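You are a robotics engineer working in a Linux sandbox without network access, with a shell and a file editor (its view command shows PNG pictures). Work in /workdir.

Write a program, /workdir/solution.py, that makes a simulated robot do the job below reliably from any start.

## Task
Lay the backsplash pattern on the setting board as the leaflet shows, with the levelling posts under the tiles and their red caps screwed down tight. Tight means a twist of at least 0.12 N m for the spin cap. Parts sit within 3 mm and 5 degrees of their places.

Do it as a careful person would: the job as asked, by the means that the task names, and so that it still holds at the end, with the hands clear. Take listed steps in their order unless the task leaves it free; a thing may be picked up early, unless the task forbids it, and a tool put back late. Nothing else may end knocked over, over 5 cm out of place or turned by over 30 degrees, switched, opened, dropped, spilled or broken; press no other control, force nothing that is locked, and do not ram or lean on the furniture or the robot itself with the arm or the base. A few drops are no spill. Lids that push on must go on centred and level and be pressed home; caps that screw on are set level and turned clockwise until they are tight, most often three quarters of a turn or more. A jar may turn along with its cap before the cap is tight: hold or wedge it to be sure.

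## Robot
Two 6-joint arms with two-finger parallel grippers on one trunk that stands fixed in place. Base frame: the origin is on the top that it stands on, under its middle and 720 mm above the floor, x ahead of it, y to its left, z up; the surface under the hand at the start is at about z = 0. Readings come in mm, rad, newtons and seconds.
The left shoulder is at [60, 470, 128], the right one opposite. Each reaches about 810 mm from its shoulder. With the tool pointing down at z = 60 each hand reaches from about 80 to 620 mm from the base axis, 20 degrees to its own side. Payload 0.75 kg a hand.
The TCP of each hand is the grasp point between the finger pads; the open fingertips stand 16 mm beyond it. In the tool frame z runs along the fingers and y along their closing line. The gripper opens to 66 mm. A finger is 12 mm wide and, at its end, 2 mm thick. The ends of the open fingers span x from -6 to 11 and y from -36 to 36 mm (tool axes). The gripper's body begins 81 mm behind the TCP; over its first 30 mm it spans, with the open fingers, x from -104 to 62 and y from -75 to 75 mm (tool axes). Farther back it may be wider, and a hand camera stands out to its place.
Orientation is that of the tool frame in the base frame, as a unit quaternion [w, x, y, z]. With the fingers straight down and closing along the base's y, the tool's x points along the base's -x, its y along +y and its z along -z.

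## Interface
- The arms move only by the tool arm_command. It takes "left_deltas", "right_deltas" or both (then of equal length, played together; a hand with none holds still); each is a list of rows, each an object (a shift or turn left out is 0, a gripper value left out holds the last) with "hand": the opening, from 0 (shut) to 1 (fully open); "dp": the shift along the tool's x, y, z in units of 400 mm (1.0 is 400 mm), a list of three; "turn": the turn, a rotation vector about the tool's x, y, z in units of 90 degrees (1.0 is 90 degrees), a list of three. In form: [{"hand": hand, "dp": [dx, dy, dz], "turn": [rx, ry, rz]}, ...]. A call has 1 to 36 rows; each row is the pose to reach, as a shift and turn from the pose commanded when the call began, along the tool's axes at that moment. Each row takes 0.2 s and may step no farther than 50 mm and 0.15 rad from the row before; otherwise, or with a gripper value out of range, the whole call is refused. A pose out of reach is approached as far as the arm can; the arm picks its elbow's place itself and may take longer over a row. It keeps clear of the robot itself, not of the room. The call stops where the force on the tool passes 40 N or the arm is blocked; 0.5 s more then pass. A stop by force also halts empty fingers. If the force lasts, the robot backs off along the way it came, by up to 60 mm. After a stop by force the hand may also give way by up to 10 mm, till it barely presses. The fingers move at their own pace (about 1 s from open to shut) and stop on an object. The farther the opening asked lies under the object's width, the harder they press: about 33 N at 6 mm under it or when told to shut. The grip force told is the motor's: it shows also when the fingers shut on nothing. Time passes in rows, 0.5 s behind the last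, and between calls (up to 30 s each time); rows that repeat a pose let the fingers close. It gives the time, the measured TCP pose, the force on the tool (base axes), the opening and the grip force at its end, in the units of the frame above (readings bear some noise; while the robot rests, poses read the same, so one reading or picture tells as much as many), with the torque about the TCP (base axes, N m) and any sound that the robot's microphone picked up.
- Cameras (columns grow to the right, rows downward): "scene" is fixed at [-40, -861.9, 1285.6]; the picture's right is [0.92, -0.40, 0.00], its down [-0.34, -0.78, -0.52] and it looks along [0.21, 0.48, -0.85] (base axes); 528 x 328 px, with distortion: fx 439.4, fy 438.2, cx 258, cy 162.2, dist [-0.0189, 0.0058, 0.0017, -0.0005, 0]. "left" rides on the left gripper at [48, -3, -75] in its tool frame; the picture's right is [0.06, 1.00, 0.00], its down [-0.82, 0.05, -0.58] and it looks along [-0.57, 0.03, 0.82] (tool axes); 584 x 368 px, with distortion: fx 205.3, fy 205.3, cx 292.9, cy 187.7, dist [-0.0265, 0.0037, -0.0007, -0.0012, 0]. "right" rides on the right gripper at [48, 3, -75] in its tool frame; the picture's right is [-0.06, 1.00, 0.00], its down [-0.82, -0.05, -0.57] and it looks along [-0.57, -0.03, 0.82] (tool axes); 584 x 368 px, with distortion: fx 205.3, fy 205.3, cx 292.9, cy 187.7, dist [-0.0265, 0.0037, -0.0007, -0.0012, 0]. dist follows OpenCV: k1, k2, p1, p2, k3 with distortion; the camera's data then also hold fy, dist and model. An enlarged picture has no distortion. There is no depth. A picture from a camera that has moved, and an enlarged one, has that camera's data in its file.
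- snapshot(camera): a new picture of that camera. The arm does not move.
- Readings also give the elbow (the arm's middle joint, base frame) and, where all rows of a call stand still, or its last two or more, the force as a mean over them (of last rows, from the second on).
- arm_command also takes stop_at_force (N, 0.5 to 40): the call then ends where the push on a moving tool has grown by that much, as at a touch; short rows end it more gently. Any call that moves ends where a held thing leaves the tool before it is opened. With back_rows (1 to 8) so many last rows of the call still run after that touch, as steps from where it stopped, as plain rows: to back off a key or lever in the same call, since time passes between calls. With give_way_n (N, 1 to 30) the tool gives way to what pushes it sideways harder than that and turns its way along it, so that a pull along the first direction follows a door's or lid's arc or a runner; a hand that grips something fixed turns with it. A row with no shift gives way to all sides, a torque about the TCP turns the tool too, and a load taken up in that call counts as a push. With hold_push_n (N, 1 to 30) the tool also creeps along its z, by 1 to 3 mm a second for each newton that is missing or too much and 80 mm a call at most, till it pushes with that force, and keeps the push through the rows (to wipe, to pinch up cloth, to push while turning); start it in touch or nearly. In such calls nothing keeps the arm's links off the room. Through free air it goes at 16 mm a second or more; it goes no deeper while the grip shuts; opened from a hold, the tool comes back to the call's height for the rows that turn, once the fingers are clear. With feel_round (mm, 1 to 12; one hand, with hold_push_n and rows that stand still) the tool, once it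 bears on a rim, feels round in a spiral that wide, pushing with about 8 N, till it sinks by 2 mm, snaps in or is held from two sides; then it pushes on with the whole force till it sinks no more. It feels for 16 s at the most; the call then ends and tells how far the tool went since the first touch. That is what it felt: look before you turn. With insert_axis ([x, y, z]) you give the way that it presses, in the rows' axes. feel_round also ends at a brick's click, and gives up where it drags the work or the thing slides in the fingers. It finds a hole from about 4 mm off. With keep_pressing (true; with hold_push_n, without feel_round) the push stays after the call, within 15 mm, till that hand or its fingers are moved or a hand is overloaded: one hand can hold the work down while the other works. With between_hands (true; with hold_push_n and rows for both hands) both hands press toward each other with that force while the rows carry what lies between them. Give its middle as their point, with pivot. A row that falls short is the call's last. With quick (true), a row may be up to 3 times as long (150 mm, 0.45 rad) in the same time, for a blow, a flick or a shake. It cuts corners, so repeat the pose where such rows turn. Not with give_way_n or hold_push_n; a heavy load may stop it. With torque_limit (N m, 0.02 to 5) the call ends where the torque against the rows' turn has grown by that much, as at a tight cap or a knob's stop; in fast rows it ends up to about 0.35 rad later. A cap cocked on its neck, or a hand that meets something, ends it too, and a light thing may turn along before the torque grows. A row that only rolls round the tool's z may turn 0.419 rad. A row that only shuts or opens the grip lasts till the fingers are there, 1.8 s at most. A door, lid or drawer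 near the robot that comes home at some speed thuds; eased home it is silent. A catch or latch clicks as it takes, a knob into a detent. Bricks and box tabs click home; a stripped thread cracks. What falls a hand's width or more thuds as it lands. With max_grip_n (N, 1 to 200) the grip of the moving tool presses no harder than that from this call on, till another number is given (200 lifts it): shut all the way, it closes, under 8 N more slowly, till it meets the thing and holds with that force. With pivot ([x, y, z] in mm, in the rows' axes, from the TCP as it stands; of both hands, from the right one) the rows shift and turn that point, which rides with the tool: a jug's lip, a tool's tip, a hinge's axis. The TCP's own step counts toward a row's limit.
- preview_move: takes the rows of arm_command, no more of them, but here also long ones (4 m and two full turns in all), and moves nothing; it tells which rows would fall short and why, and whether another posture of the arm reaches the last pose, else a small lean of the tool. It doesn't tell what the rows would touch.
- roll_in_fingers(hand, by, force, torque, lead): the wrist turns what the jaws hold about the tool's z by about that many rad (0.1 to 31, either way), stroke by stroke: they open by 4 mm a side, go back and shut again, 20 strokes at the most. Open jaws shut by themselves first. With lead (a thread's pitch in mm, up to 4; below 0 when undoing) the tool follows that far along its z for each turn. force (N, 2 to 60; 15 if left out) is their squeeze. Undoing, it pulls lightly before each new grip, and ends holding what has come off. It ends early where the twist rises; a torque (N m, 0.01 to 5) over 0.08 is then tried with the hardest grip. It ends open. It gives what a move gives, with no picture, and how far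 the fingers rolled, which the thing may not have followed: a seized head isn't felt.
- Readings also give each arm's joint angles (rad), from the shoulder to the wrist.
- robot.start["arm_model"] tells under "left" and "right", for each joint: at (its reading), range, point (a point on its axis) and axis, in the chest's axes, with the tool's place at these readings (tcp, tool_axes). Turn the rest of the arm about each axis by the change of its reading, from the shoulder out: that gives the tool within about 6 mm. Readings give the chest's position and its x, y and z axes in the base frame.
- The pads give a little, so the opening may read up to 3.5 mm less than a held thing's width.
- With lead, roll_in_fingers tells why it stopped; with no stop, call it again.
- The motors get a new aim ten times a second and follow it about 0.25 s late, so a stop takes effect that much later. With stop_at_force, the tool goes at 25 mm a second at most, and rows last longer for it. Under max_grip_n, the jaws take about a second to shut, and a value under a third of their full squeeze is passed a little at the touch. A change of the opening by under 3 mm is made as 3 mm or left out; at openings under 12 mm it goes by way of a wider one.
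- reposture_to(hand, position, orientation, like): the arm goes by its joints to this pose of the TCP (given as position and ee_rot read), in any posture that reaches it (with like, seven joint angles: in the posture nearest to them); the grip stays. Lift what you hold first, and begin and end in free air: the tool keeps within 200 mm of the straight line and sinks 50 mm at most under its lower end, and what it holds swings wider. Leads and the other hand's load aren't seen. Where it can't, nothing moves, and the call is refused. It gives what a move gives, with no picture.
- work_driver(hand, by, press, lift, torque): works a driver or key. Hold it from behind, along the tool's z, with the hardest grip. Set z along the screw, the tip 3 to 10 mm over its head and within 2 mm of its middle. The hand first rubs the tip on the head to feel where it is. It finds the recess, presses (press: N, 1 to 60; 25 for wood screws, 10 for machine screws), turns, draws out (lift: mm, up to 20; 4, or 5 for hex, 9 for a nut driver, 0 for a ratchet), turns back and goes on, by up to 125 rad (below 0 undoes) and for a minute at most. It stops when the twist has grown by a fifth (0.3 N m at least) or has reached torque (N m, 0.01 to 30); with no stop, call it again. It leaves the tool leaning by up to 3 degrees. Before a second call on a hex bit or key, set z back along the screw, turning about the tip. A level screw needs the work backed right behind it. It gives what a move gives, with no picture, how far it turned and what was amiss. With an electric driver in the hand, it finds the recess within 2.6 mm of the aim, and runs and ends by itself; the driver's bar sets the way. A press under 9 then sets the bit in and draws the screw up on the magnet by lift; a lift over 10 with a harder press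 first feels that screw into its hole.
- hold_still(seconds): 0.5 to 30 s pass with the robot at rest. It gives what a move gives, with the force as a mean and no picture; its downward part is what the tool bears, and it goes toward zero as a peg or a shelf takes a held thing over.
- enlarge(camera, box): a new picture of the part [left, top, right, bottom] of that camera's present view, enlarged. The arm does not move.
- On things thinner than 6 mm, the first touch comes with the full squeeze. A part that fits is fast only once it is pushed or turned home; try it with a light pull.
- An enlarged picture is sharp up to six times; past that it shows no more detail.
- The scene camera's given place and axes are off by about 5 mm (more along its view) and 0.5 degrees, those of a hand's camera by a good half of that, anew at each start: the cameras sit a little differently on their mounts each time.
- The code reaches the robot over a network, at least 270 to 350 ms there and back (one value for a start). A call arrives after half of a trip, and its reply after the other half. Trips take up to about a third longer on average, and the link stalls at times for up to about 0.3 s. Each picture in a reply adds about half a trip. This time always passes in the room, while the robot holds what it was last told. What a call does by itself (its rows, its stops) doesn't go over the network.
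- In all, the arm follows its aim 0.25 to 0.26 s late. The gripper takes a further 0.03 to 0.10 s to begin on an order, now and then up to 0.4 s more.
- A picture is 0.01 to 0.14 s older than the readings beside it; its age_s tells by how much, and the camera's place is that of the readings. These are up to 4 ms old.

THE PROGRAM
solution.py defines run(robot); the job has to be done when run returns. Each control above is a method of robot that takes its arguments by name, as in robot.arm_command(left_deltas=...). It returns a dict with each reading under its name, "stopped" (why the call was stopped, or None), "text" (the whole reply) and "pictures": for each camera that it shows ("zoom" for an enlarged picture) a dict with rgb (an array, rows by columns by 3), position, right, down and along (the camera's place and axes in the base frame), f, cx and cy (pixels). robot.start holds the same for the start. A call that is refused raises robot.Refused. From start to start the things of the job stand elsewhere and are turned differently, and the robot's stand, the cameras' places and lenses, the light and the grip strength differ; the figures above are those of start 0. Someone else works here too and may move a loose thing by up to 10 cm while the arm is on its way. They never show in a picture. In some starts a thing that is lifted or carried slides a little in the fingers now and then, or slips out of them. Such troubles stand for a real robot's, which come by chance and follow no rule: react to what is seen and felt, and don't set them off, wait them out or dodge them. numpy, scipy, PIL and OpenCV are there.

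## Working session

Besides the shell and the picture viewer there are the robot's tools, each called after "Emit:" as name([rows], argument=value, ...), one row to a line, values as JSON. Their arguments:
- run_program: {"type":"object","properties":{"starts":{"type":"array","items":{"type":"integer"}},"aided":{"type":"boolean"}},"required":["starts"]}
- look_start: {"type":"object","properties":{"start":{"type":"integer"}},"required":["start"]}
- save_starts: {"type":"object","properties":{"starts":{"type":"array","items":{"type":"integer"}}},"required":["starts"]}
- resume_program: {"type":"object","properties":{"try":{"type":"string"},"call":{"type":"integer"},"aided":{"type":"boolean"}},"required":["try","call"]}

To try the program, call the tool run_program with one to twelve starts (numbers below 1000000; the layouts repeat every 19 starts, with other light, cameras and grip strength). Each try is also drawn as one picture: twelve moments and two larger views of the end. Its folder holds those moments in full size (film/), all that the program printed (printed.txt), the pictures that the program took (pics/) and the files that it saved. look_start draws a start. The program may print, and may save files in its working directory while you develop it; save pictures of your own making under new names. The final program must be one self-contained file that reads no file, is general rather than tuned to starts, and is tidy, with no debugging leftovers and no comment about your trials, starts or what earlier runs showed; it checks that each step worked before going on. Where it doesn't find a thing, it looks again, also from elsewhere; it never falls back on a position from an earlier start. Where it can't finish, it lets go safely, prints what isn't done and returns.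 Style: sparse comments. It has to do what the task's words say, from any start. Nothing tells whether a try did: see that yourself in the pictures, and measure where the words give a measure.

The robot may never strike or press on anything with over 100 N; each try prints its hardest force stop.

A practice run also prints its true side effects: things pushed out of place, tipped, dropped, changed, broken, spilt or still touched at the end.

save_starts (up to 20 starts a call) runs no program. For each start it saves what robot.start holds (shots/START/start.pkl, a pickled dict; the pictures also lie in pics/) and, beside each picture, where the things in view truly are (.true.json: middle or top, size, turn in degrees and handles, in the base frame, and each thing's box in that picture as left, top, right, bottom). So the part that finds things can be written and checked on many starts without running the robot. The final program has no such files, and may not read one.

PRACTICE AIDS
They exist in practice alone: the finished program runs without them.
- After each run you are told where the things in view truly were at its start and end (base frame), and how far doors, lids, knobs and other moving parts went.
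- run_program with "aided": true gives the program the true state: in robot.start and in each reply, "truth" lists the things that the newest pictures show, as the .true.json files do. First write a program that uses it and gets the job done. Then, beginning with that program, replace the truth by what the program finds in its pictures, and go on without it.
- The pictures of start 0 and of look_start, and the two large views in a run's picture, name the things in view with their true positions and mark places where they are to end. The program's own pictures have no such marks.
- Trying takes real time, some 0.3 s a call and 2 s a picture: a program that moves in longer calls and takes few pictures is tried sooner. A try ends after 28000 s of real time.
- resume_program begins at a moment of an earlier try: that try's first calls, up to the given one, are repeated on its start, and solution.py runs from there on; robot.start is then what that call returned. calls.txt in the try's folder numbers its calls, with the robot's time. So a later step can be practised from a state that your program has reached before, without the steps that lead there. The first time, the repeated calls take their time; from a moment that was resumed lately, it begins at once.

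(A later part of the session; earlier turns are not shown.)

```bash
cd /workdir && cat src/40_view.py src/45_board.py src/50_calib.py src/55_parts.py
```

```text
# ---------------------------------------------------------------- pictures

class View:
    """A picture of a hand camera with the arm's joint angles at that moment."""

    def __init__(self, picture, arm):
        self.arm, self.q, self.opening, self.holding = arm, arm.q.copy(), arm.opening, arm.load is not None
        self.rgb = np.asarray(picture['rgb'])[..., :3]
        self.height, self.width = self.rgb.shape[:2]
        self.focal = np.array([picture['f'], picture.get('fy') or picture['f']])
        self.centre = np.array([picture['cx'], picture['cy']])
        self.dist = np.zeros(5) if picture.get('dist') is None else np.array(picture['dist'], float)
        r, g, b = np.moveaxis(np.log(self.rgb.astype(np.float32) + 20), -1, 0)
        self.colour = np.dstack([(r + g + b) / 3, r - g, b - g])
        self.warmth = r - b
        self.locate()

    def locate(self, tool=None):
        self.tool = self.arm.tool_at(self.q) if tool is None else tool
        self.camera = self.tool @ self.arm.mount
        self.eye = self.camera[:3, 3]

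    def project(self, X):
        """Pixels of points given in the camera's frame."""
        z = np.maximum(X[..., 2], 1e-3)
        x, y = X[..., 0] / z, X[..., 1] / z
        k1, k2, p1, p2, k3 = self.dist
        r = np.minimum(x * x + y * y, 4.0)
        g = 1 + r * (k1 + r * (k2 + r * k3))
        bent = [x * g + 2 * p1 * x * y + p2 * (r + 2 * x * x), y * g + p1 * (r + 2 * y * y) + 2 * p2 * x * y]
        return np.stack(bent, -1) * self.focal + self.centre

    def pixels(self, X):
        return self.project(apply(inv(self.camera), X))

    def inside(self, uv, margin=0.0):
        return ((uv >= margin) & (uv <= (self.width - 1 - margin, self.height - 1 - margin))).all(-1)

    def clear(self, blockers=(), grow=1.0):
        """Mask of the pixels that neither the fingers nor the blockers (shape, pose) cover."""
        mask = np.ones((self.height, self.width), np.uint8)
        for side in (-1, 1):
            self.paint(mask, apply(self.tool, finger(side, self.opening, grow)), 0)
        if self.holding:
            self.paint(mask, apply(self.tool @ flat(2, 0), box(24, self.opening + 3.5, -24, 14)), 1)
        for shape, T in blockers:
            for solid in shape.solids:
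                self.paint(mask, apply(T, solid.corners + grow * np.sign((solid.corners - solid.corners.mean(0)).round(2))), 0)
        return mask

    def paint(self, mask, corners, value):
        local = apply(inv(self.camera), corners)
        local = local[local[:, 2] > 4]
        if len(local) > 2:
            outline = cv2.convexHull(np.clip(self.project(local), -2e4, 2e4).astype(np.float32))
            cv2.fillConvexPoly(mask, outline.round().astype(np.int32), value)


def sample(image, uv, nearest=False):
    grid = uv.reshape(-1, uv.shape[-2], 2).astype(np.float32)
    mode, border = (cv2.INTER_NEAREST, cv2.BORDER_CONSTANT) if nearest else (cv2.INTER_LINEAR, cv2.BORDER_REPLICATE)
    return cv2.remap(image, grid, None, mode, borderMode=border).reshape(uv.shape[:-1] + image.shape[2:])


def frame_at(view, X, ways):
    """Pixels of edge points with the edges' directions and normals in the picture."""
    uv = view.pixels(X)
    along = view.pixels(X + 0.1 * ways) - uv
    along /= np.linalg.norm(along, axis=1, keepdims=True) + 1e-12
    return uv, along, along[:, ::-1] * (-1, 1)


class Marks:
    """Points of a model, each with the places along its normal where the picture shows an edge."""

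    def __init__(self, view, points, normals, places, weights, unit):
        self.view, self.points, self.normals = view, points, normals
        self.places, self.weights, self.unit = places, weights, unit

    def misses(self, T):
        """Distances to the edges in mm, for the model at T."""
        at = (self.view.pixels(apply(T, self.points)) * self.normals).sum(1)
        return (at[:, None] - self.places) / self.unit[:, None]

    def slopes(self, T):
        here = self.misses(T)[:, 0]
        return np.stack([(self.misses(T @ twist(d))[:, 0] - here) / d.sum() for d in np.diag([0.01] * 3 + [1e-4] * 3)], 1)

    def matches(self, T, width):
        """The likeliest edge of each point: its distance and weight."""
        misses = self.misses(T)
        weights = self.weights / (1 + (misses / width) ** 2) ** 2
        rows, best = np.arange(len(misses)), weights.argmax(1)
        return misses[rows, best], weights[rows, best]


def adjust(marks, poses, prior, limits, width, rounds=3, noise=0.6):
    """Moves the model onto the marks of each view. limits tell how far it may lie from the prior, in its own axes;
    its poses in the views may differ by what the cameras' places are in doubt."""
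    count = len(marks)
    doubt = np.kron(np.ones((count, count)), np.diag(np.square(limits))) + np.diag(np.tile(WOBBLE, count) ** 2) * (count > 1)
    for _ in range(rounds):
        H = np.linalg.inv(doubt)
        g = H @ np.concatenate([untwist(inv(prior) @ T) for T in poses])
        for m, T, own in zip(marks, poses, np.arange(len(g)).reshape(-1, 6)):
            J = m.slopes(T)
            miss, weight = m.matches(T, width)
            H[np.ix_(own, own)] += J.T @ (J * weight[:, None]) / noise ** 2
            g[own] += J.T @ (weight * miss) / noise ** 2
        poses = [T @ twist(step) for T, step in zip(poses, -np.linalg.solve(H, g).reshape(-1, 6))]
    return poses


def spread(across, height, tilt, turn):
    return np.r_[across, across, height, np.radians([tilt, tilt, turn])]


WOBBLE = spread(0.3, 0.2, 0.15, 0.1)


def edge_marks(view, T, points, ways, middle, reach, clear, judge, choices=3):
    """Finds colour steps within reach mm of the model's edges; judge(inner, outer, index) rates each by its two sides."""
    X = apply(T, points)
    uv, along, normal = frame_at(view, X, ways @ T[:3, :3].T)
    normal = normal * np.sign(((uv - view.pixels(apply(T, middle))) * normal).sum(1) + 1e-9)[:, None]
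    depth = apply(inv(view.camera), X)[:, 2]
    keep = np.nonzero((depth > 20) & view.inside(uv, 2) & (sample(clear, uv, True) > 0))[0]
    if len(keep) < 5:
        return None
    uv, along, normal, unit = uv[keep], along[keep], normal[keep], view.focal[0] / depth[keep]
    step = max(0.5, np.median(unit) / 8)
    count = int(reach * np.median(unit) / step) + 8
    k = np.arange(-count, count + 1)
    line = uv[:, None] + normal[:, None] * (k * step)[:, None]
    profile = np.mean([sample(view.colour, line + along[:, None] * d * step) for d in (-4, -2, 0, 2, 4)], axis=0)
    slope = np.linalg.norm(ndimage.gaussian_filter1d(profile, 1.5, axis=1, order=1) * (1, 1.3, 1.3), axis=2)
    usable = ndimage.minimum_filter1d(sample(clear, line, True), 5, axis=1, mode='constant') > 0
    peak = (slope >= np.roll(slope, 1, 1)) & (slope > np.roll(slope, -1, 1)) & usable
    peak[:, :6] = peak[:, -6:] = False
    floor = 2.0 * np.median(slope) + 0.006
    rating = peak * slope ** 2 / (slope ** 2 + floor ** 2)
    smooth = ndimage.uniform_filter1d(profile, 3, axis=1)
    rating = rating * judge(np.roll(smooth, 5, 1), np.roll(smooth, -5, 1), keep)
    rows, best = np.arange(len(keep))[:, None], np.argsort(-rating, axis=1)[:, :choices]
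    before, at, after = (slope[rows, np.clip(best + d, 0, 2 * count)] for d in (-1, 0, 1))
    fine = np.clip((after - before) / np.maximum(4 * at - 2 * before - 2 * after, 1e-9), -0.5, 0.5)
    places = (uv * normal).sum(1)[:, None] + (k[best] + fine) * step
    return Marks(view, points[keep], normal, places, rating[rows, best], unit)


def search(marks, T, limits, width=0.6, samples=500, rounds=7):
    """Best small motion of the model onto its marks, by sampling ever more narrowly."""
    rng = np.random.default_rng(0)
    slopes = np.concatenate([m.slopes(T) for m in marks]).astype(np.float32)
    misses = np.concatenate([m.misses(T) for m in marks]).astype(np.float32)
    weights = np.concatenate([m.weights for m in marks]).astype(np.float32)
    some = slice(None, None, max(1, len(slopes) // 150))
    slopes, misses, weights = slopes[some], misses[some], weights[some]
    elite, size = np.zeros((1, 6)), np.array(limits)
    for _ in range(rounds):
        moves = np.r_[elite, elite[rng.integers(len(elite), size=samples)] + rng.normal(size=(samples, 6)) * size]
        blur = max(width, 0.3 * np.sqrt(np.mean(np.square(slopes @ np.diag(size)).sum(1))))
        gaps = (moves.astype(np.float32) @ slopes.T)[..., None] + misses
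        scores = (weights / (1 + (gaps / blur) ** 2)).max(2).mean(1) - 0.004 * np.square(moves / limits).sum(1)
        elite, size = moves[np.argsort(-scores)[:12]], size * 0.55
    return T @ twist(elite[0])

# ---------------------------------------------------------------- board

BED_HEIGHT = 22.0
BOARD_SIZE = np.array([216.0, 298.0])
ROW_RIBS = (-91, -38, 15, 68, 91)
CROSS_RIBS = ((-132.5, -79.5, 26.5, 132.5), (-132.5, -26.5, 79.5, 132.5), (-132.5, -26.5, 26.5, 132.5), (-132.5, 0, 132.5))
RIB_WIDTH, RIB_HEIGHT = 2.5, 3.5
RECESSES = ((-38, 53), (-38, -106), (15, -53))


def rib_points(step=4.0):
    points, ways = [], []
    for i, x in enumerate(ROW_RIBS):
        joints = np.concatenate(CROSS_RIBS[max(i - 1, 0):i + 1])
        for y in np.arange(-128, 128.1, step):
            if np.abs(joints - y).min() > 5 and not any(x == a and abs(y - b) < 18 for a, b in RECESSES):
                points.append((x, y, RIB_HEIGHT / 2))
                ways.append((0, 1, 0))
    for i, ribs in enumerate(CROSS_RIBS):
        for y in ribs:
            for x in np.arange(ROW_RIBS[i] + 7, ROW_RIBS[i + 1] - 6, step):
                points.append((x, y, RIB_HEIGHT / 2))
                ways.append((1, 0, 0))
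    return np.array(points, float), np.array(ways, float)


RIBS, RIB_WAYS = rib_points()


def seek_board(view, cell=2.5):
    """Rough pose of the board and a score, by matching the ribs' pattern in a top view."""
    xs, ys = np.arange(0, 700, cell), np.arange(-500, 500, cell)
    X = np.dstack(np.meshgrid(xs, ys, [BED_HEIGHT], indexing='ij'))
    uv = view.pixels(X)
    seen = view.inside(uv) & (apply(inv(view.camera), X)[..., 2] > 10)
    top = sample(cv2.GaussianBlur(view.warmth, (0, 0), 0.7), uv)
    top = np.clip(cv2.morphologyEx(top, cv2.MORPH_TOPHAT, np.ones((5, 5), np.uint8)) - 0.08, 0, 0.25) * seen
    top = cv2.GaussianBlur(top.astype(np.float32), (0, 0), 1.3)
    found = []
    for yaw in np.radians(np.arange(-24, 25, 2.0)):
        for scale in (0.94, 1.0, 1.06):
            pattern = np.zeros((141, 141), np.float32)
            cells = np.round(RIBS @ rot(2, yaw).T * scale / cell).astype(int) + 70
            np.add.at(pattern, (cells[:, 0], cells[:, 1]), 1)
            pattern = cv2.GaussianBlur(pattern, (0, 0), 1) - cv2.GaussianBlur(pattern, (0, 0), 5)
            match = cv2.filter2D(top, -1, pattern, borderType=cv2.BORDER_CONSTANT)
            i, j = np.unravel_index(match.argmax(), match.shape)
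            found.append((match[i, j], xs[i], ys[j], yaw))
    score, x, y, yaw = max(found)
    return flat(x, y, BED_HEIGHT, yaw), score


def rib_marks(view, T, reach, clear):
    """Finds the orange ribs within about reach mm of where the board at T would show them."""
    X = apply(T, RIBS)
    uv, along, normal = frame_at(view, X, RIB_WAYS @ T[:3, :3].T)
    foot = np.cross(RIB_WAYS, UP) * RIB_WIDTH
    flanks = np.stack([((view.pixels(apply(T, RIBS + d)) - uv) * normal).sum(1)
                       for d in (foot - UP * RIB_HEIGHT / 2, -foot - UP * RIB_HEIGHT / 2, UP * RIB_HEIGHT / 2)], 1)
    step = np.maximum(np.ptp(flanks, axis=1) / 2, 1.5) / 4
    middle = (flanks.max(1) + flanks.min(1)) / 2
    shown = np.all([sample(clear, uv + normal * (middle + d * step)[:, None], True) > 0 for d in (-5, 0, 5)], axis=0)
    keep = np.nonzero(shown & (apply(inv(view.camera), X)[:, 2] > 20))[0]
    if len(keep) < 5:
        return None
    uv, along, normal, step, middle = uv[keep], along[keep], normal[keep], step[keep], middle[keep]
    count = int(reach * 2) + 12
    k = np.arange(-count, count + 1)
    line = uv[:, None] + normal[:, None] * (middle[:, None] + k * step[:, None])[..., None]
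    profile = np.mean([sample(view.warmth, line + (along * d * step[:, None])[:, None]) for d in (-3, -1.5, 0, 1.5, 3)], axis=0)
    smooth = ndimage.uniform_filter1d(profile, 3, axis=1)
    ground = np.maximum(np.roll(smooth, 9, 1), np.roll(smooth, -9, 1))
    within = view.inside(line)
    ridge = (ndimage.uniform_filter1d(smooth, 7, axis=1) - ground) * np.roll(within, 10, 1) * np.roll(within, -10, 1)
    ridge[:, :11] = ridge[:, -11:] = 0
    rows, best = np.arange(len(keep)), (ridge * (1 - 0.3 * (k / count) ** 2)).argmax(1)
    strength, near = ridge[rows, best], np.arange(-8, 9)
    mass = profile[rows[:, None], np.clip(best[:, None] + near, 0, 2 * count)] - (ground[rows, best] + 0.3 * strength)[:, None]
    mass = np.clip(mass, 0, 0.4 * np.abs(strength)[:, None]) + 1e-9
    places = (uv * normal).sum(1) + (k[best] + mass @ near / mass.sum(1)) * step
    good = strength > max(0.08, 0.3 * np.percentile(strength, 80))
    return Marks(view, RIBS[keep], normal, places[:, None], good[:, None] * 1.0, 1.8 * step)


def fit_board(view, prior, limits, reaches=(4, 3, 2), blockers=()):
    """Pose of the board in one view, with the count and the share of the rib points that agree with it."""
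    clear, T, marks = view.clear(blockers), prior, None
    for reach in reaches:
        marks = rib_marks(view, T, reach, clear)
        if marks is None:
            return prior, 0, 0.0
        T, = adjust([marks], [T], prior, limits, max(0.35, reach / 4), 4)
    agree = (np.abs(marks.misses(T)) < 0.6) & (marks.weights > 0)
    return T, int(agree.sum()), agree.mean()

# ---------------------------------------------------------------- calibration

# Shift from the board's middle, height, yaw and lean of the right hand; mirrored for the left.
CALIBRATION = ((-20, -40, 200, 0, 0), (-110, -70, 150, 0, 0.5), (-50, -70, 105, -0.4, -0.25), (-10, -20, 140, -1.5, 0),
               (0, -60, 110, 0.8, 0), (30, -50, 140, 2.5, 0.25), (-10, -150, 160, 1.4, 0.45), (10, -290, 210, 1.6, 0.55))


def mirrored(arm, x, y, z, yaw=0.0, lean=0.0):
    """A pose given for the right hand, for either hand."""
    s = SIDE[arm.name]
    return pointing_down((x, s * y, z), s * yaw, lean)


def within_reach(arm, T, bend=0.45):
    """The pose drawn toward the arm's shoulder as far as needed, if that helps."""
    back = (shoulder(arm.name) - T[:3, 3]) * (1, 1, 0)
    for share in np.arange(0, 0.6, 0.01):
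        nearer = flat(*(back * share)) @ T
        if arm.joints(nearer, bend) is not None:
            return nearer
    return T


class Sighting:
    """The board's pose in the frame of a view's camera, with a matrix that weighs errors in it."""

    def __init__(self, view):
        self.view = view
        guess, _ = seek_board(view)
        T, count, share = fit_board(view, guess, spread(50, 50, 10, 10), (14, 10, 6, 4, 3, 2))
        self.good = count >= 100 and share > 0.65
        if self.good:
            marks = rib_marks(view, T, 2, view.clear())
            J, weight = marks.slopes(T), marks.matches(T, 0.5)[1]
            doubt = 0.36 * np.linalg.inv(J.T @ (J * weight[:, None])) + np.diag([0.2] * 3 + [1e-3] * 3) ** 2
            self.board, self.whiten = inv(view.camera) @ T, np.linalg.inv(np.linalg.cholesky(doubt))


def calibrate(arm, sightings):
    """Fits the arm's joint offsets and camera mount; returns the board's pose as that arm reckons it."""
    first = sightings[0].view.camera @ sightings[0].board
    level = flat(first[0, 3], first[1, 3], BED_HEIGHT, yaw_of(first))
    loose = np.r_[spread(50, 6, 0.4, 6), spread(4, 6, 0.4, 0.4), 1e-5, 0.02, 0.02, 0.06, 0.06, 0.06]

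    def unpack(x):
        x = x * loose
        arm.mount, arm.offset = arm.told_mount @ twist(x[6:12]), x[12:]
        return level @ twist(x[:6])

    def errors(x):
        board = unpack(x)
        seen = [forward(arm.name, s.view.q + arm.offset) @ arm.mount @ s.board for s in sightings]
        return np.concatenate([s.whiten @ untwist(inv(T) @ board) for s, T in zip(sightings, seen)] + [x])

    return unpack(least_squares(errors, np.zeros(18), loss='soft_l1', f_scale=1.5).x)

# ---------------------------------------------------------------- parts

def face_points(shape, count):
    marks = np.linspace(-1, 1, count) * {POST: 0.42, CAP: 0.24}.get(shape, 0.33)
    return np.dstack(np.meshgrid(marks, marks, [0.06 if shape is POST else 0.95])).reshape(-1, 3) * shape.size


def face_colour(view, shape, T, clear):
    """Median colour of the part's top as the view shows it, or None."""
    uv = view.pixels(apply(T, face_points(shape, 9)))
    shown = sample(clear, uv, True) > 0
    return np.median(sample(view.colour, uv)[shown], axis=0) if shown.sum() >= 5 else None


def likeness(colours, own, shading=0.6):
    gap = colours - own
    return np.exp(-0.5 * (np.square(gap[..., 1:]).sum(-1) / (0.1 + 0.3 * np.hypot(*own[1:])) ** 2 + (gap[..., 0] / shading) ** 2))


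def part_marks(view, shape, T, reach, clear, own):
    seen = face_colour(view, shape, T, clear)
    own = own if seen is None else seen
    if own is None:
        return None
    points, ways, outline = shape.edges(apply(inv(T), view.eye))

    def judge(inner, outer, index):
        fits = 0.25 + 0.75 * np.clip(0.3 + 1.5 * (likeness(inner, own) - likeness(outer, own)), 0, 1)
        return np.where(outline[index, None], fits, 0.4)

    return edge_marks(view, T, points, ways, shape.size * UP / 2, reach, clear, judge)


def fit_part(views, shape, prior, limits, blockers=(), own=None):
    """Pose of a part near the prior, the share of its edges that the views confirm, and how well they do."""
    masks, poses = {view: view.clear(blockers) for view in views}, [prior] * len(views)
    for reach in (2.5 * max(limits[:2]) + 0.7 * limits[5] * shape.size[0] + 1.1, 2.0, 1.2):
        marks = [part_marks(view, shape, T, reach, masks[view], own) for view, T in zip(views, poses)]
        if not any(marks):
            return prior, 0.0, 0.0
        views, poses, marks = zip(*[(m.view, T, m) for T, m in zip(poses, marks) if m])
        width = max(0.35, 0.8 / np.median(np.concatenate([m.unit for m in marks])))
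        if reach > 2:
            poses = [search(marks, prior, limits, 1.5 * width)] * len(marks)
        poses = adjust(marks, poses, prior, limits, width * (2 if reach > 2 else 1), noise=2 * width)
    found = np.concatenate([m.matches(T, 2 * width)[1] for m, T in zip(marks, poses)])
    return prior @ twist(np.mean([untwist(inv(prior) @ T) for T in poses], axis=0)), np.mean(found > 0.2), found.mean()


def grain(view, unit, clear):
    """Field of the picture's edge directions, as doubled angles; unit is the pixels to a millimetre."""
    smooth = cv2.GaussianBlur(view.colour * np.float32([1, 1.3, 1.3]), (0, 0), max(0.7, 0.25 * unit))
    du, dv = (cv2.Sobel(smooth, -1, *d, scale=0.125) for d in ((1, 0), (0, 1)))
    power = (du * du + dv * dv).sum(2)
    field = np.dstack([(du * du - dv * dv).sum(2), 2 * (du * dv).sum(2)])
    return (field * (clear / (power + 9 * np.median(power) + (0.03 / unit) ** 2))[..., None]).astype(np.float32)


SPILL = 0.8


def evidence(views, shape, poses, own, blur, blockers=()):
    """How well the views show the part at each of the poses, which come with like ones next to each other."""
    edges, colours = np.zeros(len(poses)), np.zeros(len(poses))
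    for view in views:
        clear = view.clear(blockers)
        unit = view.focal[0] / np.linalg.norm(poses[:, :3, 3].mean(0) - view.eye)
        field = cv2.GaussianBlur(grain(view, unit, clear), (0, 0), blur * unit)
        alike = np.where(clear, likeness(view.colour, own, 0.3), 0.5).astype(np.float32)
        for batch in np.array_split(np.arange(len(poses)), len(poses) // 300 + 1):
            points, ways, outline = shape.edges(apply(inv(poses[batch[len(batch) // 2]]), view.eye))
            some = slice(None, None, len(points) // (90 if len(poses) > 100 else 1000) + 1)
            local = (inv(view.camera) @ poses[batch])[:, :3].astype(np.float32)
            uv, ahead, face = (view.project(X.astype(np.float32) @ local[..., :3].transpose(0, 2, 1) + local[:, None, :, 3])
                               for X in (points[some], points[some] + 0.5 * ways[some], face_points(shape, 4)))
            du, dv = np.moveaxis(ahead - uv, -1, 0)
            found = sample(field, uv, True)
            edges[batch] += ((found[..., 0] * (dv * dv - du * du) - 2 * found[..., 1] * du * dv) / (du * du + dv * dv + 1e-9)).mean(1)
            outward = np.dstack([-dv, du]) / (np.hypot(du, dv)[..., None] + 1e-9)
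            outward *= np.sign(((uv - face.mean(1, keepdims=True)) * outward).sum(2, keepdims=True))
            spill = sample(alike, uv + 2.5 * unit * outward)[:, outline[some]].mean(1)
            colours[batch] += sample(alike, face).mean(1) * (1 - SPILL * spill)
    return edges / len(views) * (1 if shape is POST else 0.2 + 0.8 * colours / len(views))


def locate(views, shape, poses, own, limits, blockers=(), likely=None, count=5):
    """The pose among these that explains the views best, refined, with the share of its edges that they confirm."""
    scores, corners = evidence(views, shape, poses, own, 1.0, blockers), np.array(box(*shape.size[:2], 0, shape.size[2]))
    places, starts = poses[:, :3, :3] @ corners.T + poses[:, :3, 3:], [] if likely is None else [likely]
    while len(starts) < count and scores.max() > -1:
        starts.append(poses[scores.argmax()])
        scores[np.linalg.norm(places - places[scores.argmax()], axis=1).max(1) < 3.5] = -1
    fits = [fit_part(views, shape, T, limits, blockers, own) for T in starts]
    ratings = [quality * evidence(views, shape, T[None], own, 0.6, blockers)[0] for T, _, quality in fits]
    ratings[0] *= 1.0 if likely is None else 1.15
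    return fits[np.argmax(ratings)][:2]


def variants(T, **ranges):
    """The pose shifted along and turned about its own axes by all combinations of the ranges (mm and degrees)."""
    axes = [np.asarray(ranges.get(name, [0.0]), float) for name in ('x', 'y', 'z', 'roll', 'pitch', 'yaw')]
    moves = np.stack(np.meshgrid(*axes, indexing='ij'), -1).reshape(-1, 6)
    poses = np.tile(np.eye(4), (len(moves), 1, 1))
    poses[:, :3, :3], poses[:, :3, 3] = Rotation.from_rotvec(moves[:, 3:], degrees=True).as_matrix(), moves[:, :3]
    return T @ poses


def steps(limit, step):
    count = int(limit / step)
    return np.arange(-count, count + 1) * step
```

```bash
cd /workdir && cat src/60_survey.py src/70_plan.py src/75_pattern.py
```

```text
# ---------------------------------------------------------------- survey

KINDS = {'post': POST, 'trim': TRIM, 'green': LONG, 'white': LONG, 'orange': SQUARE, 'blue': SQUARE, 'cap': CAP}
STOCK = {'post': 3, 'trim': 2, 'green': 3, 'white': 3, 'orange': 2, 'blue': 1, 'cap': 3}
# Brightness, red and blue of the parts against the table's.
COLOURS = {'post': (-0.03, 0.06, -0.07), 'trim': (-0.11, -0.24, 0.28), 'green': (0.22, -0.04, -0.29), 'white': (0.5, 0.06, -0.07),
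           'orange': (0.0, 0.6, -0.47), 'blue': (-0.07, -0.27, 0.29), 'cap': (-0.22, 0.9, -0.18)}

BOARD = Shape('board', [Solid(box(*BOARD_SIZE, -BED_HEIGHT, 0), 500)])
EASEL_FRONT, EASEL_SLOPE = 230.0, 1.85
EASEL = Shape('leaflet', [Solid([(EASEL_FRONT + x, y, z - BED_HEIGHT) for y in (-215, 215)
                                 for x, z in ((0, 0), (205, 0), (205, 205 * EASEL_SLOPE))], 500)])
ARM_FOOT = Shape('arm foot', [Solid(turned([(r, 0), (r, z)], 16), 500) for r, z in ((108, 22), (66, 78), (52, 170))])
MAST = Shape('mast', [Solid(turned([(62, 0), (62, 50)], 16), 500), Solid(turned([(40, 0), (40, 600)], 16), 500)])


def rib_solids():
    ends = [((x, y), (x_next, y)) for x, x_next, ribs in zip(ROW_RIBS, ROW_RIBS[1:], CROSS_RIBS) for y in ribs]
    for x in ROW_RIBS:
        ys = sorted([-132.5, 132.5] + [y + gap for at, y in RECESSES if at == x for gap in (-13.75, 13.75)])
        ends += [((x, a), (x, b)) for a, b in zip(ys[::2], ys[1::2])]
    return [Solid([np.add(corner, (*end, 0)) for end in pair for corner in box(RIB_WIDTH, RIB_WIDTH, 0, RIB_HEIGHT)], 500) for pair in ends]


SPACERS = Shape('ribs', rib_solids())


def fixtures(board):
    return [(BOARD, board), (EASEL, board), (MAST, np.eye(4))] + [(ARM_FOOT, flat(*shoulder(name)[:2])) for name in SIDE]


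class Part:
    def __init__(self, kind, T, score=1.0):
        self.kind, self.shape, self.pose, self.score = kind, KINDS[kind], T, score
        self.failed, self.colour, self.held = [], None, None

    @property
    def at(self):
        return self.pose[:2, 3]

    @property
    def astray(self):
        """Whether it lies anywhere but flat on the table."""
        return self.pose[2, 3] > 2.5 or tilt_of(self.pose) > 0.05

    def sits_at(self, place):
        """Whether it is down in that place; for a cap, whether it is on the stem there."""
        off = inv(place) @ self.pose
        if self.shape is CAP:
            return np.hypot(*off[:2, 3]) < 3 and off[2, 3] < 14 and tilt_of(off) < 0.2
        foot = np.array(box(*self.shape.size[:2], 0, 0))
        gaps = apply(off @ flat(0, 0, 0, wrap(yaw_of(off), self.shape.period) - yaw_of(off)), foot) - foot
        return np.abs(gaps[:, :2]).max() < 2.6 and gaps[:, 2].max() < 1.8

    def covers(self, xy, margin=10.0):
        return (np.abs(apply(inv(self.pose), [*xy, self.pose[2, 3]])[:2]) < self.shape.size[:2] / 2 + margin).all()


class Grid:
    """A top view's cells over a rectangle of the table."""

    def __init__(self, low, high, cell):
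        self.low, self.cell = np.array(low, float), cell
        self.xy = np.dstack(np.meshgrid(*(np.arange(a, b, cell) for a, b in zip(low, high)), indexing='ij'))
        self.shape = self.xy.shape[:2]

    def fill(self, image, corners, value):
        cells = (corners[:, :2] - self.low)[:, ::-1] / self.cell
        cv2.fillConvexPoly(image, (cv2.convexHull(cells.astype(np.float32)) * 16).round().astype(np.int32), value, shift=4)

    def cover(self, things):
        image = np.zeros(self.shape, np.uint8)
        for shape, T in things:
            for solid in shape.solids:
                self.fill(image, apply(T, solid.corners), 1)
        return image > 0


def ramp(value, low, high):
    return np.clip((value - low) / (high - low), 0, 1)


def colour_share(kind, colour):
    """How well colours, taken against the table's, fit a kind of part."""
    light, red, blue = np.moveaxis(colour, -1, 0)
    if kind == 'white':
        return ramp(light, 0.1, 0.3) * ramp(blue, -0.24, -0.16) * ramp(blue - red, 0.1, 0.0)
    if kind == 'green':
        return ramp(-blue - 1.5 * np.maximum(red, 0), 0.08, 0.2)
    if kind == 'orange':
        return ramp(red, 0.15, 0.35) * ramp(-blue - 0.45 * red, -0.05, 0.05)
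    if kind == 'cap':
        return ramp(red, 0.2, 0.45) * ramp(-blue - 0.45 * red, 0.05, -0.05)
    return ramp(blue - red, 0.05, 0.2)


def top_view(views, grid, height, fixed):
    """Colours at a height above the table, taken against the table's own, and where they are known."""
    X = np.dstack([grid.xy, np.full(grid.shape, height)])
    free = ~grid.cover(fixed)
    total, weights = np.zeros(X.shape, np.float32), np.zeros(grid.shape, np.float32)
    for view in views:
        local = apply(inv(view.camera), X)
        uv, distance = view.project(local), np.linalg.norm(local, axis=2)
        seen = (sample(view.clear(fixed, 2.0), uv, True) > 0) & (local[..., 2] > 40) & (distance < 2.2 * view.eye[2]) & free
        if seen.sum() > 500:
            colour = sample(view.colour, uv)
            weight = seen * (300 / distance) ** 6
            total += (colour - np.median(colour[seen][::7], axis=0)) * weight[..., None]
            weights += weight
    colour, known = total / (weights[..., None] + 1e-9), weights > 0
    coarse = ndimage.median_filter(colour[::8, ::8], size=(13, 13, 1), mode='nearest')
    return (colour - cv2.resize(coarse, grid.shape[::-1])) * known[..., None], known


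def outline_box(grid, size, yaw, grow=0.0):
    half = int(np.hypot(*size[:2]) / 2 / grid.cell) + 8
    xy = np.dstack(np.mgrid[-half:half + 1, -half:half + 1]) * grid.cell @ rot(2, yaw)[:2, :2]
    return np.abs(xy) - size[:2] / 2 - grow


def peaks(grid, scores, yaws, floor, count):
    best, found = cv2.GaussianBlur(scores.max(0), (0, 0), 1.0), []
    while len(found) < count and best.max() > floor:
        i, j = np.unravel_index(best.argmax(), best.shape)
        found.append((flat(*grid.xy[i, j], 0, yaws[scores[:, i, j].argmax()]), best[i, j]))
        best[np.linalg.norm(grid.xy - grid.xy[i, j], axis=2) < 20] = 0
    return found


def coloured_spots(kind, grid, colour):
    shape, share = KINDS[kind], colour_share(kind, colour).astype(np.float32)
    yaws = np.arange(0, shape.period, np.radians(7.5)) if shape.period else [0.0]
    scores = []
    for yaw in yaws:
        outside = outline_box(grid, shape.size, yaw)
        outside = outside.max(2) if shape.period else np.linalg.norm(outside + shape.size[:2] / 2, axis=2) - 15
        inner, rim = outside < -1, np.abs(outside - (6 if shape.period else 16)) < 3
        scores.append(cv2.filter2D(share, -1, (inner / inner.sum() - rim / rim.sum()).astype(np.float32)))
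    return peaks(grid, np.array(scores), yaws, 0.3, 2 * STOCK[kind] + 3)


def post_spots(grid, colour, free):
    """Places where straight edges frame a plate of the post's size."""
    slopes = [cv2.Sobel(cv2.GaussianBlur(colour * (1, 2, 2), (0, 0), 0.7), -1, *d, scale=0.125) for d in ((0, 1), (1, 0))]
    power = (slopes[0] ** 2 + slopes[1] ** 2).sum(2)
    yaws, scores = np.radians(np.arange(0, 180, 10)), []
    for yaw in yaws:
        outside, score = outline_box(grid, POST.size, yaw), 0
        for axis, way in enumerate(rot(2, yaw)[:2, :2].T):
            facing = ((slopes[0] * way[0] + slopes[1] * way[1]) ** 2).sum(2)
            side = (np.abs(outside[..., axis]) < 1.2) & (outside[..., 1 - axis] < -1)
            edge = (2 * facing - power) / (power + 0.02 ** 2) * free
            score = score + cv2.filter2D(edge.astype(np.float32), -1, (side / side.sum() / 2).astype(np.float32))
        scores.append(score * free)
    return peaks(grid, np.array(scores), yaws, 0.15, 9)


def nearest_views(views, T, blockers, count=3):
    middle = apply(T, [[0, 0, 10]])
    shown = [v for v in views if apply(inv(v.camera), middle)[0, 2] > 40 and sample(v.clear(blockers, 4.0), v.pixels(middle), True)[0]]
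    return sorted(shown, key=lambda v: np.linalg.norm(v.eye - middle))[:count]


def distinct(candidates, floor):
    parts = []
    for part in sorted(candidates, key=lambda part: -part.score):
        if part.score > floor and not any(part.covers(other.at) or other.covers(part.at) for other in parts):
            parts.append(part)
    return parts


def find_parts(views, grid, fixed):
    """The loose parts that the views show on the table."""
    colour, known = top_view(views, grid, 12.0, fixed)
    found = []
    for kind, shape in KINDS.items():
        for T, score in coloured_spots(kind, grid, colour) if shape is not POST else ():
            limits = spread(2, 0.5, 0.1, 4) if shape.period else spread(4, 0.5, 0.1, 0.1)
            T, share, _ = fit_part(nearest_views(views, T, fixed), shape, T, limits, fixed)
            found.append(Part(kind, T, score * (share if shape.period else 0.5 + 0.5 * share)))
    parts, posts = distinct(found, 0.3), []
    colour, known = top_view(views, grid, 2.0, fixed)
    taken = ndimage.binary_dilation(grid.cover([(p.shape, p.pose) for p in parts]), iterations=4)
    for T, score in post_spots(grid, colour, ndimage.binary_erosion(known, iterations=2) & ~taken):
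        middle = colour[np.linalg.norm(grid.xy - T[:2, 3], axis=2) < 11]
        grey = ramp(np.linalg.norm(np.median(middle, axis=0)[1:] - COLOURS['post'][1:]), 0.12, 0.05)
        shaded = 0.5 + 0.5 * ramp(np.percentile(middle[:, 0], 5), 0.0, -0.1)
        if grey > 0:
            near = nearest_views(views, T, fixed)
            fits = [fit_part(near, POST, T @ flat(0, 0, 0, turn), spread(2, 0.5, 0.1, 5), fixed) for turn in (0, np.pi / 2)]
            T, share, _ = max(fits, key=lambda fit: fit[2])
            posts.append(Part('post', T, 2 * score * share * grey * shaded))
    return parts + distinct(posts, 0.2)

# ---------------------------------------------------------------- planning

FINGERTIPS = np.array([2.7, 0.0, 16.0])
LEANS = (0.0, 0.12, -0.12, 0.24, -0.24, 0.36, -0.36, 0.48, 0.6)
HOVER = 48.0
# Height of the fingertips and the places along the part where it may be taken. At the first, the camera sees both its ends.
HOLDS = {LONG: (3.5, (-8, 0, 10, -22, 22, -36, 36, -42, 42)), SQUARE: (3.5, (0, 12, -12, 17, -17)),
         TRIM: (4.0, (-20, -34, -48, 0, 25, 48)), CAP: (16.0, (-FINGERTIPS[0],)), POST: (4.5, (0,))}
# Sideways leans for parts that lie too far off, or too near the arm's foot, to be taken squarely.
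ROLLS = {LONG: (0, 0.12, -0.12), SQUARE: (0, 0.12, -0.12), TRIM: (0, 0.12, -0.12, 0.24, -0.24), CAP: (0,),
         POST: (0, 0.15, -0.15, 0.3, -0.3, 0.42, -0.42)}
# Ways to fit the fingers round a part: their play, shift to one side, rise, the margin that they need and the cost.
FITS = ([(14, 0, 0, 8, 0.0), (14, 0, 0, 2, 1.5), (8, 0, 0, 2, 3.0)]
        + [(play, aside, rise, 0, 5.0 + 0.3 * rise ** 2 + cost) for rise in (0, 1.5, 3, 4.5, 5.8)
           for play, aside, cost in ((8, 0, 0), (14, 5.5, 1), (14, -5.5, 1), (4, 0, 2))]
        + [(4, 0, 2, -2, 22.0)])
FITS.sort(key=lambda fit: fit[-1])


def block(x, y, z, step=12.0):
    return np.stack(np.meshgrid(*(np.linspace(a, b, int((b - a) / step) + 2) for a, b in (x, y)), z), -1).reshape(-1, 3)


# Rail, bracket, camera and wrist of the gripper.
BODY = np.concatenate([block((-18, 18), (-75, 75), (-73, -101)), block((-118, -35), (-22, 22), (-97, -140)),
                       block((38, 62), (-9, 9), (-73, -95)), block((-40, 40), (-40, 40), (-130, -220), 30.0)])
HULL = np.r_[BODY, finger(-1, OPEN), finger(1, OPEN)]


def foot_room(arm, q):
    """How far the hand stays outside the zone round the arm's own foot that the robot will not enter."""
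    X = apply(forward(arm.name, q + SAG), HULL)
    return np.maximum(np.linalg.norm((X - shoulder(arm.name))[:, :2], axis=1) - 110.6, X[:, 2] - 90.3).min()


@lru_cache(maxsize=64)
def finger_points(opening):
    rings = np.r_[np.linspace(*FINGER[:2], 15), np.linspace(*FINGER[1:3], 4), FINGER[3:]]
    return np.array([(x, side * (opening / 2 + y), z) for z, x0, x1, thick in rings
                     for side in (-1, 1) for y in (0, thick) for x in np.linspace(x0, x1, 6)])


def underside(shape):
    half = shape.size[:2] / 2
    return block((-half[0], half[0]), (-half[1], half[1]), (0.0,), 7.0)


class Terrain(Grid):
    """Heights of all that stands on the table, or finely of the part of it round a point."""

    def __init__(self, board, things, near=None):
        super().__init__(*(((-200, -950), (950, 950), 2.0) if near is None else (near - 200, near + 200, 0.5)))
        height, self.grown = np.zeros(self.shape, np.float32), {}
        self.fill(height, apply(board, BOARD.solids[0].corners), BED_HEIGHT)
        for x, y in RECESSES:
            self.fill(height, apply(board @ flat(x, y), box(31, 25, 0, 0)), BED_HEIGHT - 3)
        solids = [apply(T, solid.corners) for shape, T in things if shape not in (EASEL, BOARD) for solid in shape.solids]
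        for corners in sorted(solids, key=lambda corners: corners[:, 2].max()):
            self.fill(height, corners, float(corners[:, 2].max()))
        depth = (self.xy - board[:2, 3]) @ board[:2, 0] - EASEL_FRONT
        self.grown[0] = np.where(self.cover([(EASEL, board)]), 10 + EASEL_SLOPE * depth, height).astype(np.float32)

    def under(self, points, margin=0):
        """Greatest height within margin mm of each point."""
        if margin not in self.grown:
            disc = cv2.getStructuringElement(cv2.MORPH_ELLIPSE, (2 * int(abs(margin) / self.cell) + 1,) * 2)
            self.grown[margin] = (cv2.dilate if margin > 0 else cv2.erode)(self.grown[0], disc)
        cells = np.clip(np.round((points[..., :2] - self.low) / self.cell).astype(int), 0, np.array(self.shape) - 1)
        return self.grown[margin][cells[..., 0], cells[..., 1]]

    def room(self, points, margin):
        return (points[:, 2] - self.under(points, margin)).min()

    def resting(self, shape, poses):
        """The level poses lowered and tilted until the part's foot bears on the terrain."""
        half = shape.size[:2] / 2 - 0.6
        foot = block((-half[0], half[0]), (-half[1], half[1]), (0.0,), 2.2)[:, :2]
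        if shape is CAP:
            foot = foot[np.abs(np.linalg.norm(foot, axis=1) - 17) < 1.3]
        else:
            foot = foot[(np.abs(foot) > half - 0.1).any(1) | (np.arange(len(foot)) % 23 == 0)]
        ground = self.under(foot @ poses[:, :2, :2].transpose(0, 2, 1) + poses[:, None, :2, 3])
        foot, slopes = foot.astype(np.float32), np.zeros((len(poses), 2), np.float32)
        for softness in np.geomspace(5, 0.12, 22, dtype=np.float32):
            gaps = ground - slopes @ foot.T
            bearing = np.exp(np.maximum(gaps - gaps.max(1, keepdims=True), -20 * softness) / softness)
            slopes += 1.2 * softness * (bearing @ foot) / bearing.sum(1, keepdims=True) / np.square(half, dtype=np.float32)
        rested = poses.copy()
        rested[:, 2, 3] = (ground - slopes @ foot.T).max(1)
        tilts = np.c_[slopes[:, 1], -slopes[:, 0], np.zeros(len(poses))]
        rested[:, :3, :3] = poses[:, :3, :3] @ Rotation.from_rotvec(np.arcsin(np.clip(tilts, -0.7, 0.7))).as_matrix()
        return rested


class Grasp:
    """An arm's way to hold a part that lies at a pose; tool is the hand's pose in the part's frame."""

    def __init__(self, shape, T, way, turn, roll):
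        self.way, self.roll = way, roll
        self.arm, shift, lean = way
        self.pose = T @ flat(0, 0, 0, turn)
        height, shifts = HOLDS[shape]
        middle, overhang = shape.size[2] / 2, (shape.size[1] - shape.width) / 2
        tips = pointing_down((shift, 0, height + 3 * abs(lean) - middle), 0, lean)
        self.tool = pose(rot(0, roll), UP * (middle + overhang * abs(roll))) @ tips @ flat(*-FINGERTIPS)
        self.opening = shape.width + shape.size[2] * abs(roll)
        self.cost = abs(shift - shifts[0]) / 12 + 12 * lean ** 2 + 2 * abs(lean) + (4 + 20 * abs(roll) if roll else 0)
        self.slack = self.margin = None

    def fit(self, terrain, fits):
        """Takes the first of the fits that leaves the fingers room; tells whether there is one."""
        for play, aside, rise, margin, cost in fits:
            tool = flat(0, aside, rise) @ self.tool
            if terrain.room(apply(self.pose @ tool, finger_points(self.opening + play)), margin) > 0.4:
                self.tool, self.slack, self.margin = tool, play / 2 - abs(aside), margin
                self.opening += play
                self.cost += cost
                return True
        return False

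    def likeness(self, other):
        gap = untwist(inv(other.pose @ other.tool) @ self.pose @ self.tool) / (30, 30, 30, 0.35, 0.35, 0.35)
        return np.exp(-gap @ gap) * (self.arm is other.arm)


def ways_to_hold(arms, shape, leans=LEANS):
    return [(arm, shift, lean) for arm in arms for shift in HOLDS[shape][1] for lean in leans]


def grasps(shape, T, terrain, ways, fits=FITS, rolls=(0,), failed=()):
    """The cheapest grasp of a part at T, for each way to hold it that can be reached and leaves room."""
    found = {}
    for way, roll, turn in product(ways, rolls, np.arange(0, 2 * np.pi - 0.01, shape.period or np.pi / 8)):
        arm = way[0]
        if np.linalg.norm((T[:3, 3] - shoulder(arm.name))[:2]) > 660 + 230 * np.hypot(way[2], roll):
            continue
        grasp = Grasp(shape, T, way, turn, roll)
        if way in found and found[way].cost <= grasp.cost:
            continue
        tool = grasp.pose @ grasp.tool
        high = arm.joints(raised(tool, HOVER), 0.35)
        low = None if high is None else arm.joints(tool)
        if low is None or terrain.room(apply(tool, BODY), 8) < 6:
            continue
        room = min(foot_room(arm, low), foot_room(arm, high))
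        if room > -6 and grasp.fit(terrain, fits):
            grasp.cost += 3 * (terrain.room(apply(tool, BODY), 16) < 14) + 0.1 * max(15 - room, 0) ** 2
            grasp.cost += 4 * max(0.85 - high[2], 0) + 0.08 * low[5] ** 2 + 2 * max(abs(low[5]) - 2.6, 0)
            grasp.cost += sum(6 * grasp.likeness(other) for other in failed)
            if way not in found or grasp.cost < found[way].cost:
                found[way] = grasp
    return found


def releases(shape, T, terrain, ways):
    return grasps(shape, T, terrain, ways, [(4, 0, 0, 2, 0.0)])


def best_pair(takes, gives):
    pairs = [(takes[way].cost + gives[way].cost, takes[way], gives[way]) for way in takes if way in gives]
    return min(pairs, key=lambda pair: pair[0], default=(np.inf, None, None))


def cheapest(found, count):
    return sorted(found, key=lambda way: found[way].cost)[:count]


def best_relay(shape, takes, gives, terrain):
    """Cost and first leg of the best way to put a part down on a free spot and take it up anew."""
    if not takes or not gives:
        return np.inf, None, None
    ends = [shoulder(cheapest(found, 1)[0][0].name)[:2] for found in (takes, gives)]
    spots = np.dstack(np.meshgrid(np.arange(110, 560, 12), np.arange(-420, 421, 12))).reshape(-1, 2)
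    spots = spots[np.argsort(np.max([np.abs(np.linalg.norm(spots - end, axis=1) - 400) for end in ends], axis=0))]
    footprint, best, tried = underside(shape), (np.inf, None, None), 0
    for spot in spots[terrain.under(spots, 16) == 0]:
        for yaw in np.arange(0, shape.period or 0.1, np.pi / 12):
            T = flat(*spot, 0, yaw)
            if terrain.room(apply(T, footprint), 8) >= 0:
                cost, take, give = best_pair(takes, grasps(shape, T, terrain, cheapest(takes, 5), FITS[:3]))
                if cost < best[0]:
                    cost += best_pair(grasps(shape, T, terrain, cheapest(gives, 6), FITS[:3]), gives)[0]
                    best = min(best, (cost + (terrain.room(apply(T, footprint), 16) < 0), take, give), key=lambda pair: pair[0])
                tried += 1
        if tried > (150 if best[1] else 2000):
            break
    return best


def route(arm, goal, terrain, least=0):
    """Poses that lead the hand, with what it holds, to the goal clear of the terrain and at least so high."""
    low = finger_points(arm.opening)
    if arm.load:
        low = np.r_[low, apply(arm.load.held, underside(arm.load.shape))]

    def room(q):
        T = arm.tool_at(q)
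        return np.array([min(terrain.room(apply(T, low), 8), terrain.room(apply(T, BODY), 16) - 4), foot_room(arm, q)])

    def drawn(T, height, share):
        T = flat(*((shoulder(arm.name) - T[:3, 3]) * (share, share, 0))) @ raised(T, max(height - T[2, 3], 0))
        return within_reach(arm, T, 0.3)

    start, end = arm.tool, arm.joints(goal, 0.2)
    if end is None:
        raise Blocked('a pose is out of reach')
    enough = np.min([(14.0, 10.0), room(arm.q) - 2, room(end) - 2], axis=0)
    for height, share in [(0, 0)] + [(height, share) for share in (0, 0.15, 0.3, -0.5) for height in (85, 105, 130, 170, 230)]:
        stops = [(drawn(T, height, share), T) for T in (start, goal)]
        stops = [stop for stop, T in stops if np.linalg.norm((stop - T)[:3, 3]) > 3] + [goal]
        joints = [arm.q] + [arm.joints(T, 0.2) for T in stops]
        if height >= least and all(q is not None for q in joints) and all(
                (room(q) >= enough).all() for a, b in zip(joints, joints[1:]) for q in arm.path(a, b, 10.0)):
            return stops
    raise Blocked('no free way for the %s hand' % arm.name)

# The leaflet's steps: kind of part and its place on the board.
PATTERN = ([('post', x, y) for x, y in RECESSES]
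           + [('trim', 79.5, 66.25), ('trim', 79.5, -66.25)]
           + [('green', 41.5, 79.5), ('orange', 41.5, 0.0), ('white', 41.5, -79.5)]
           + [('blue', -11.5, 106.0), ('white', -11.5, 26.5), ('green', -11.5, -79.5)]
           + [('white', -64.5, 79.5), ('green', -64.5, -26.5), ('orange', -64.5, -106.0)]
           + [('cap', x, y) for x, y in RECESSES])
SEAT_HEIGHT = {'post': -3.0, 'cap': 12.0}


def seat(kind, x, y):
    """A part's final pose in the board's frame."""
    return flat(x, y, SEAT_HEIGHT.get(kind, 0.0), np.pi / 2)


def dodge(place, shape):
    """Shift across the row and turn that keep a tile 1 mm farther off the posts beside its place on the board."""
    beside = [(y - place[1, 3], np.sign(place[0, 3] - x)) for x, y in RECESSES
              if abs(x - place[0, 3]) < 30 and abs(y - place[1, 3]) < shape.size[0] / 2 + 8]
    if len(beside) == 2:
        return 0.0, -beside[0][1] / beside[0][0]
    return (beside[0][1] if beside else 0.0), 0.0
```

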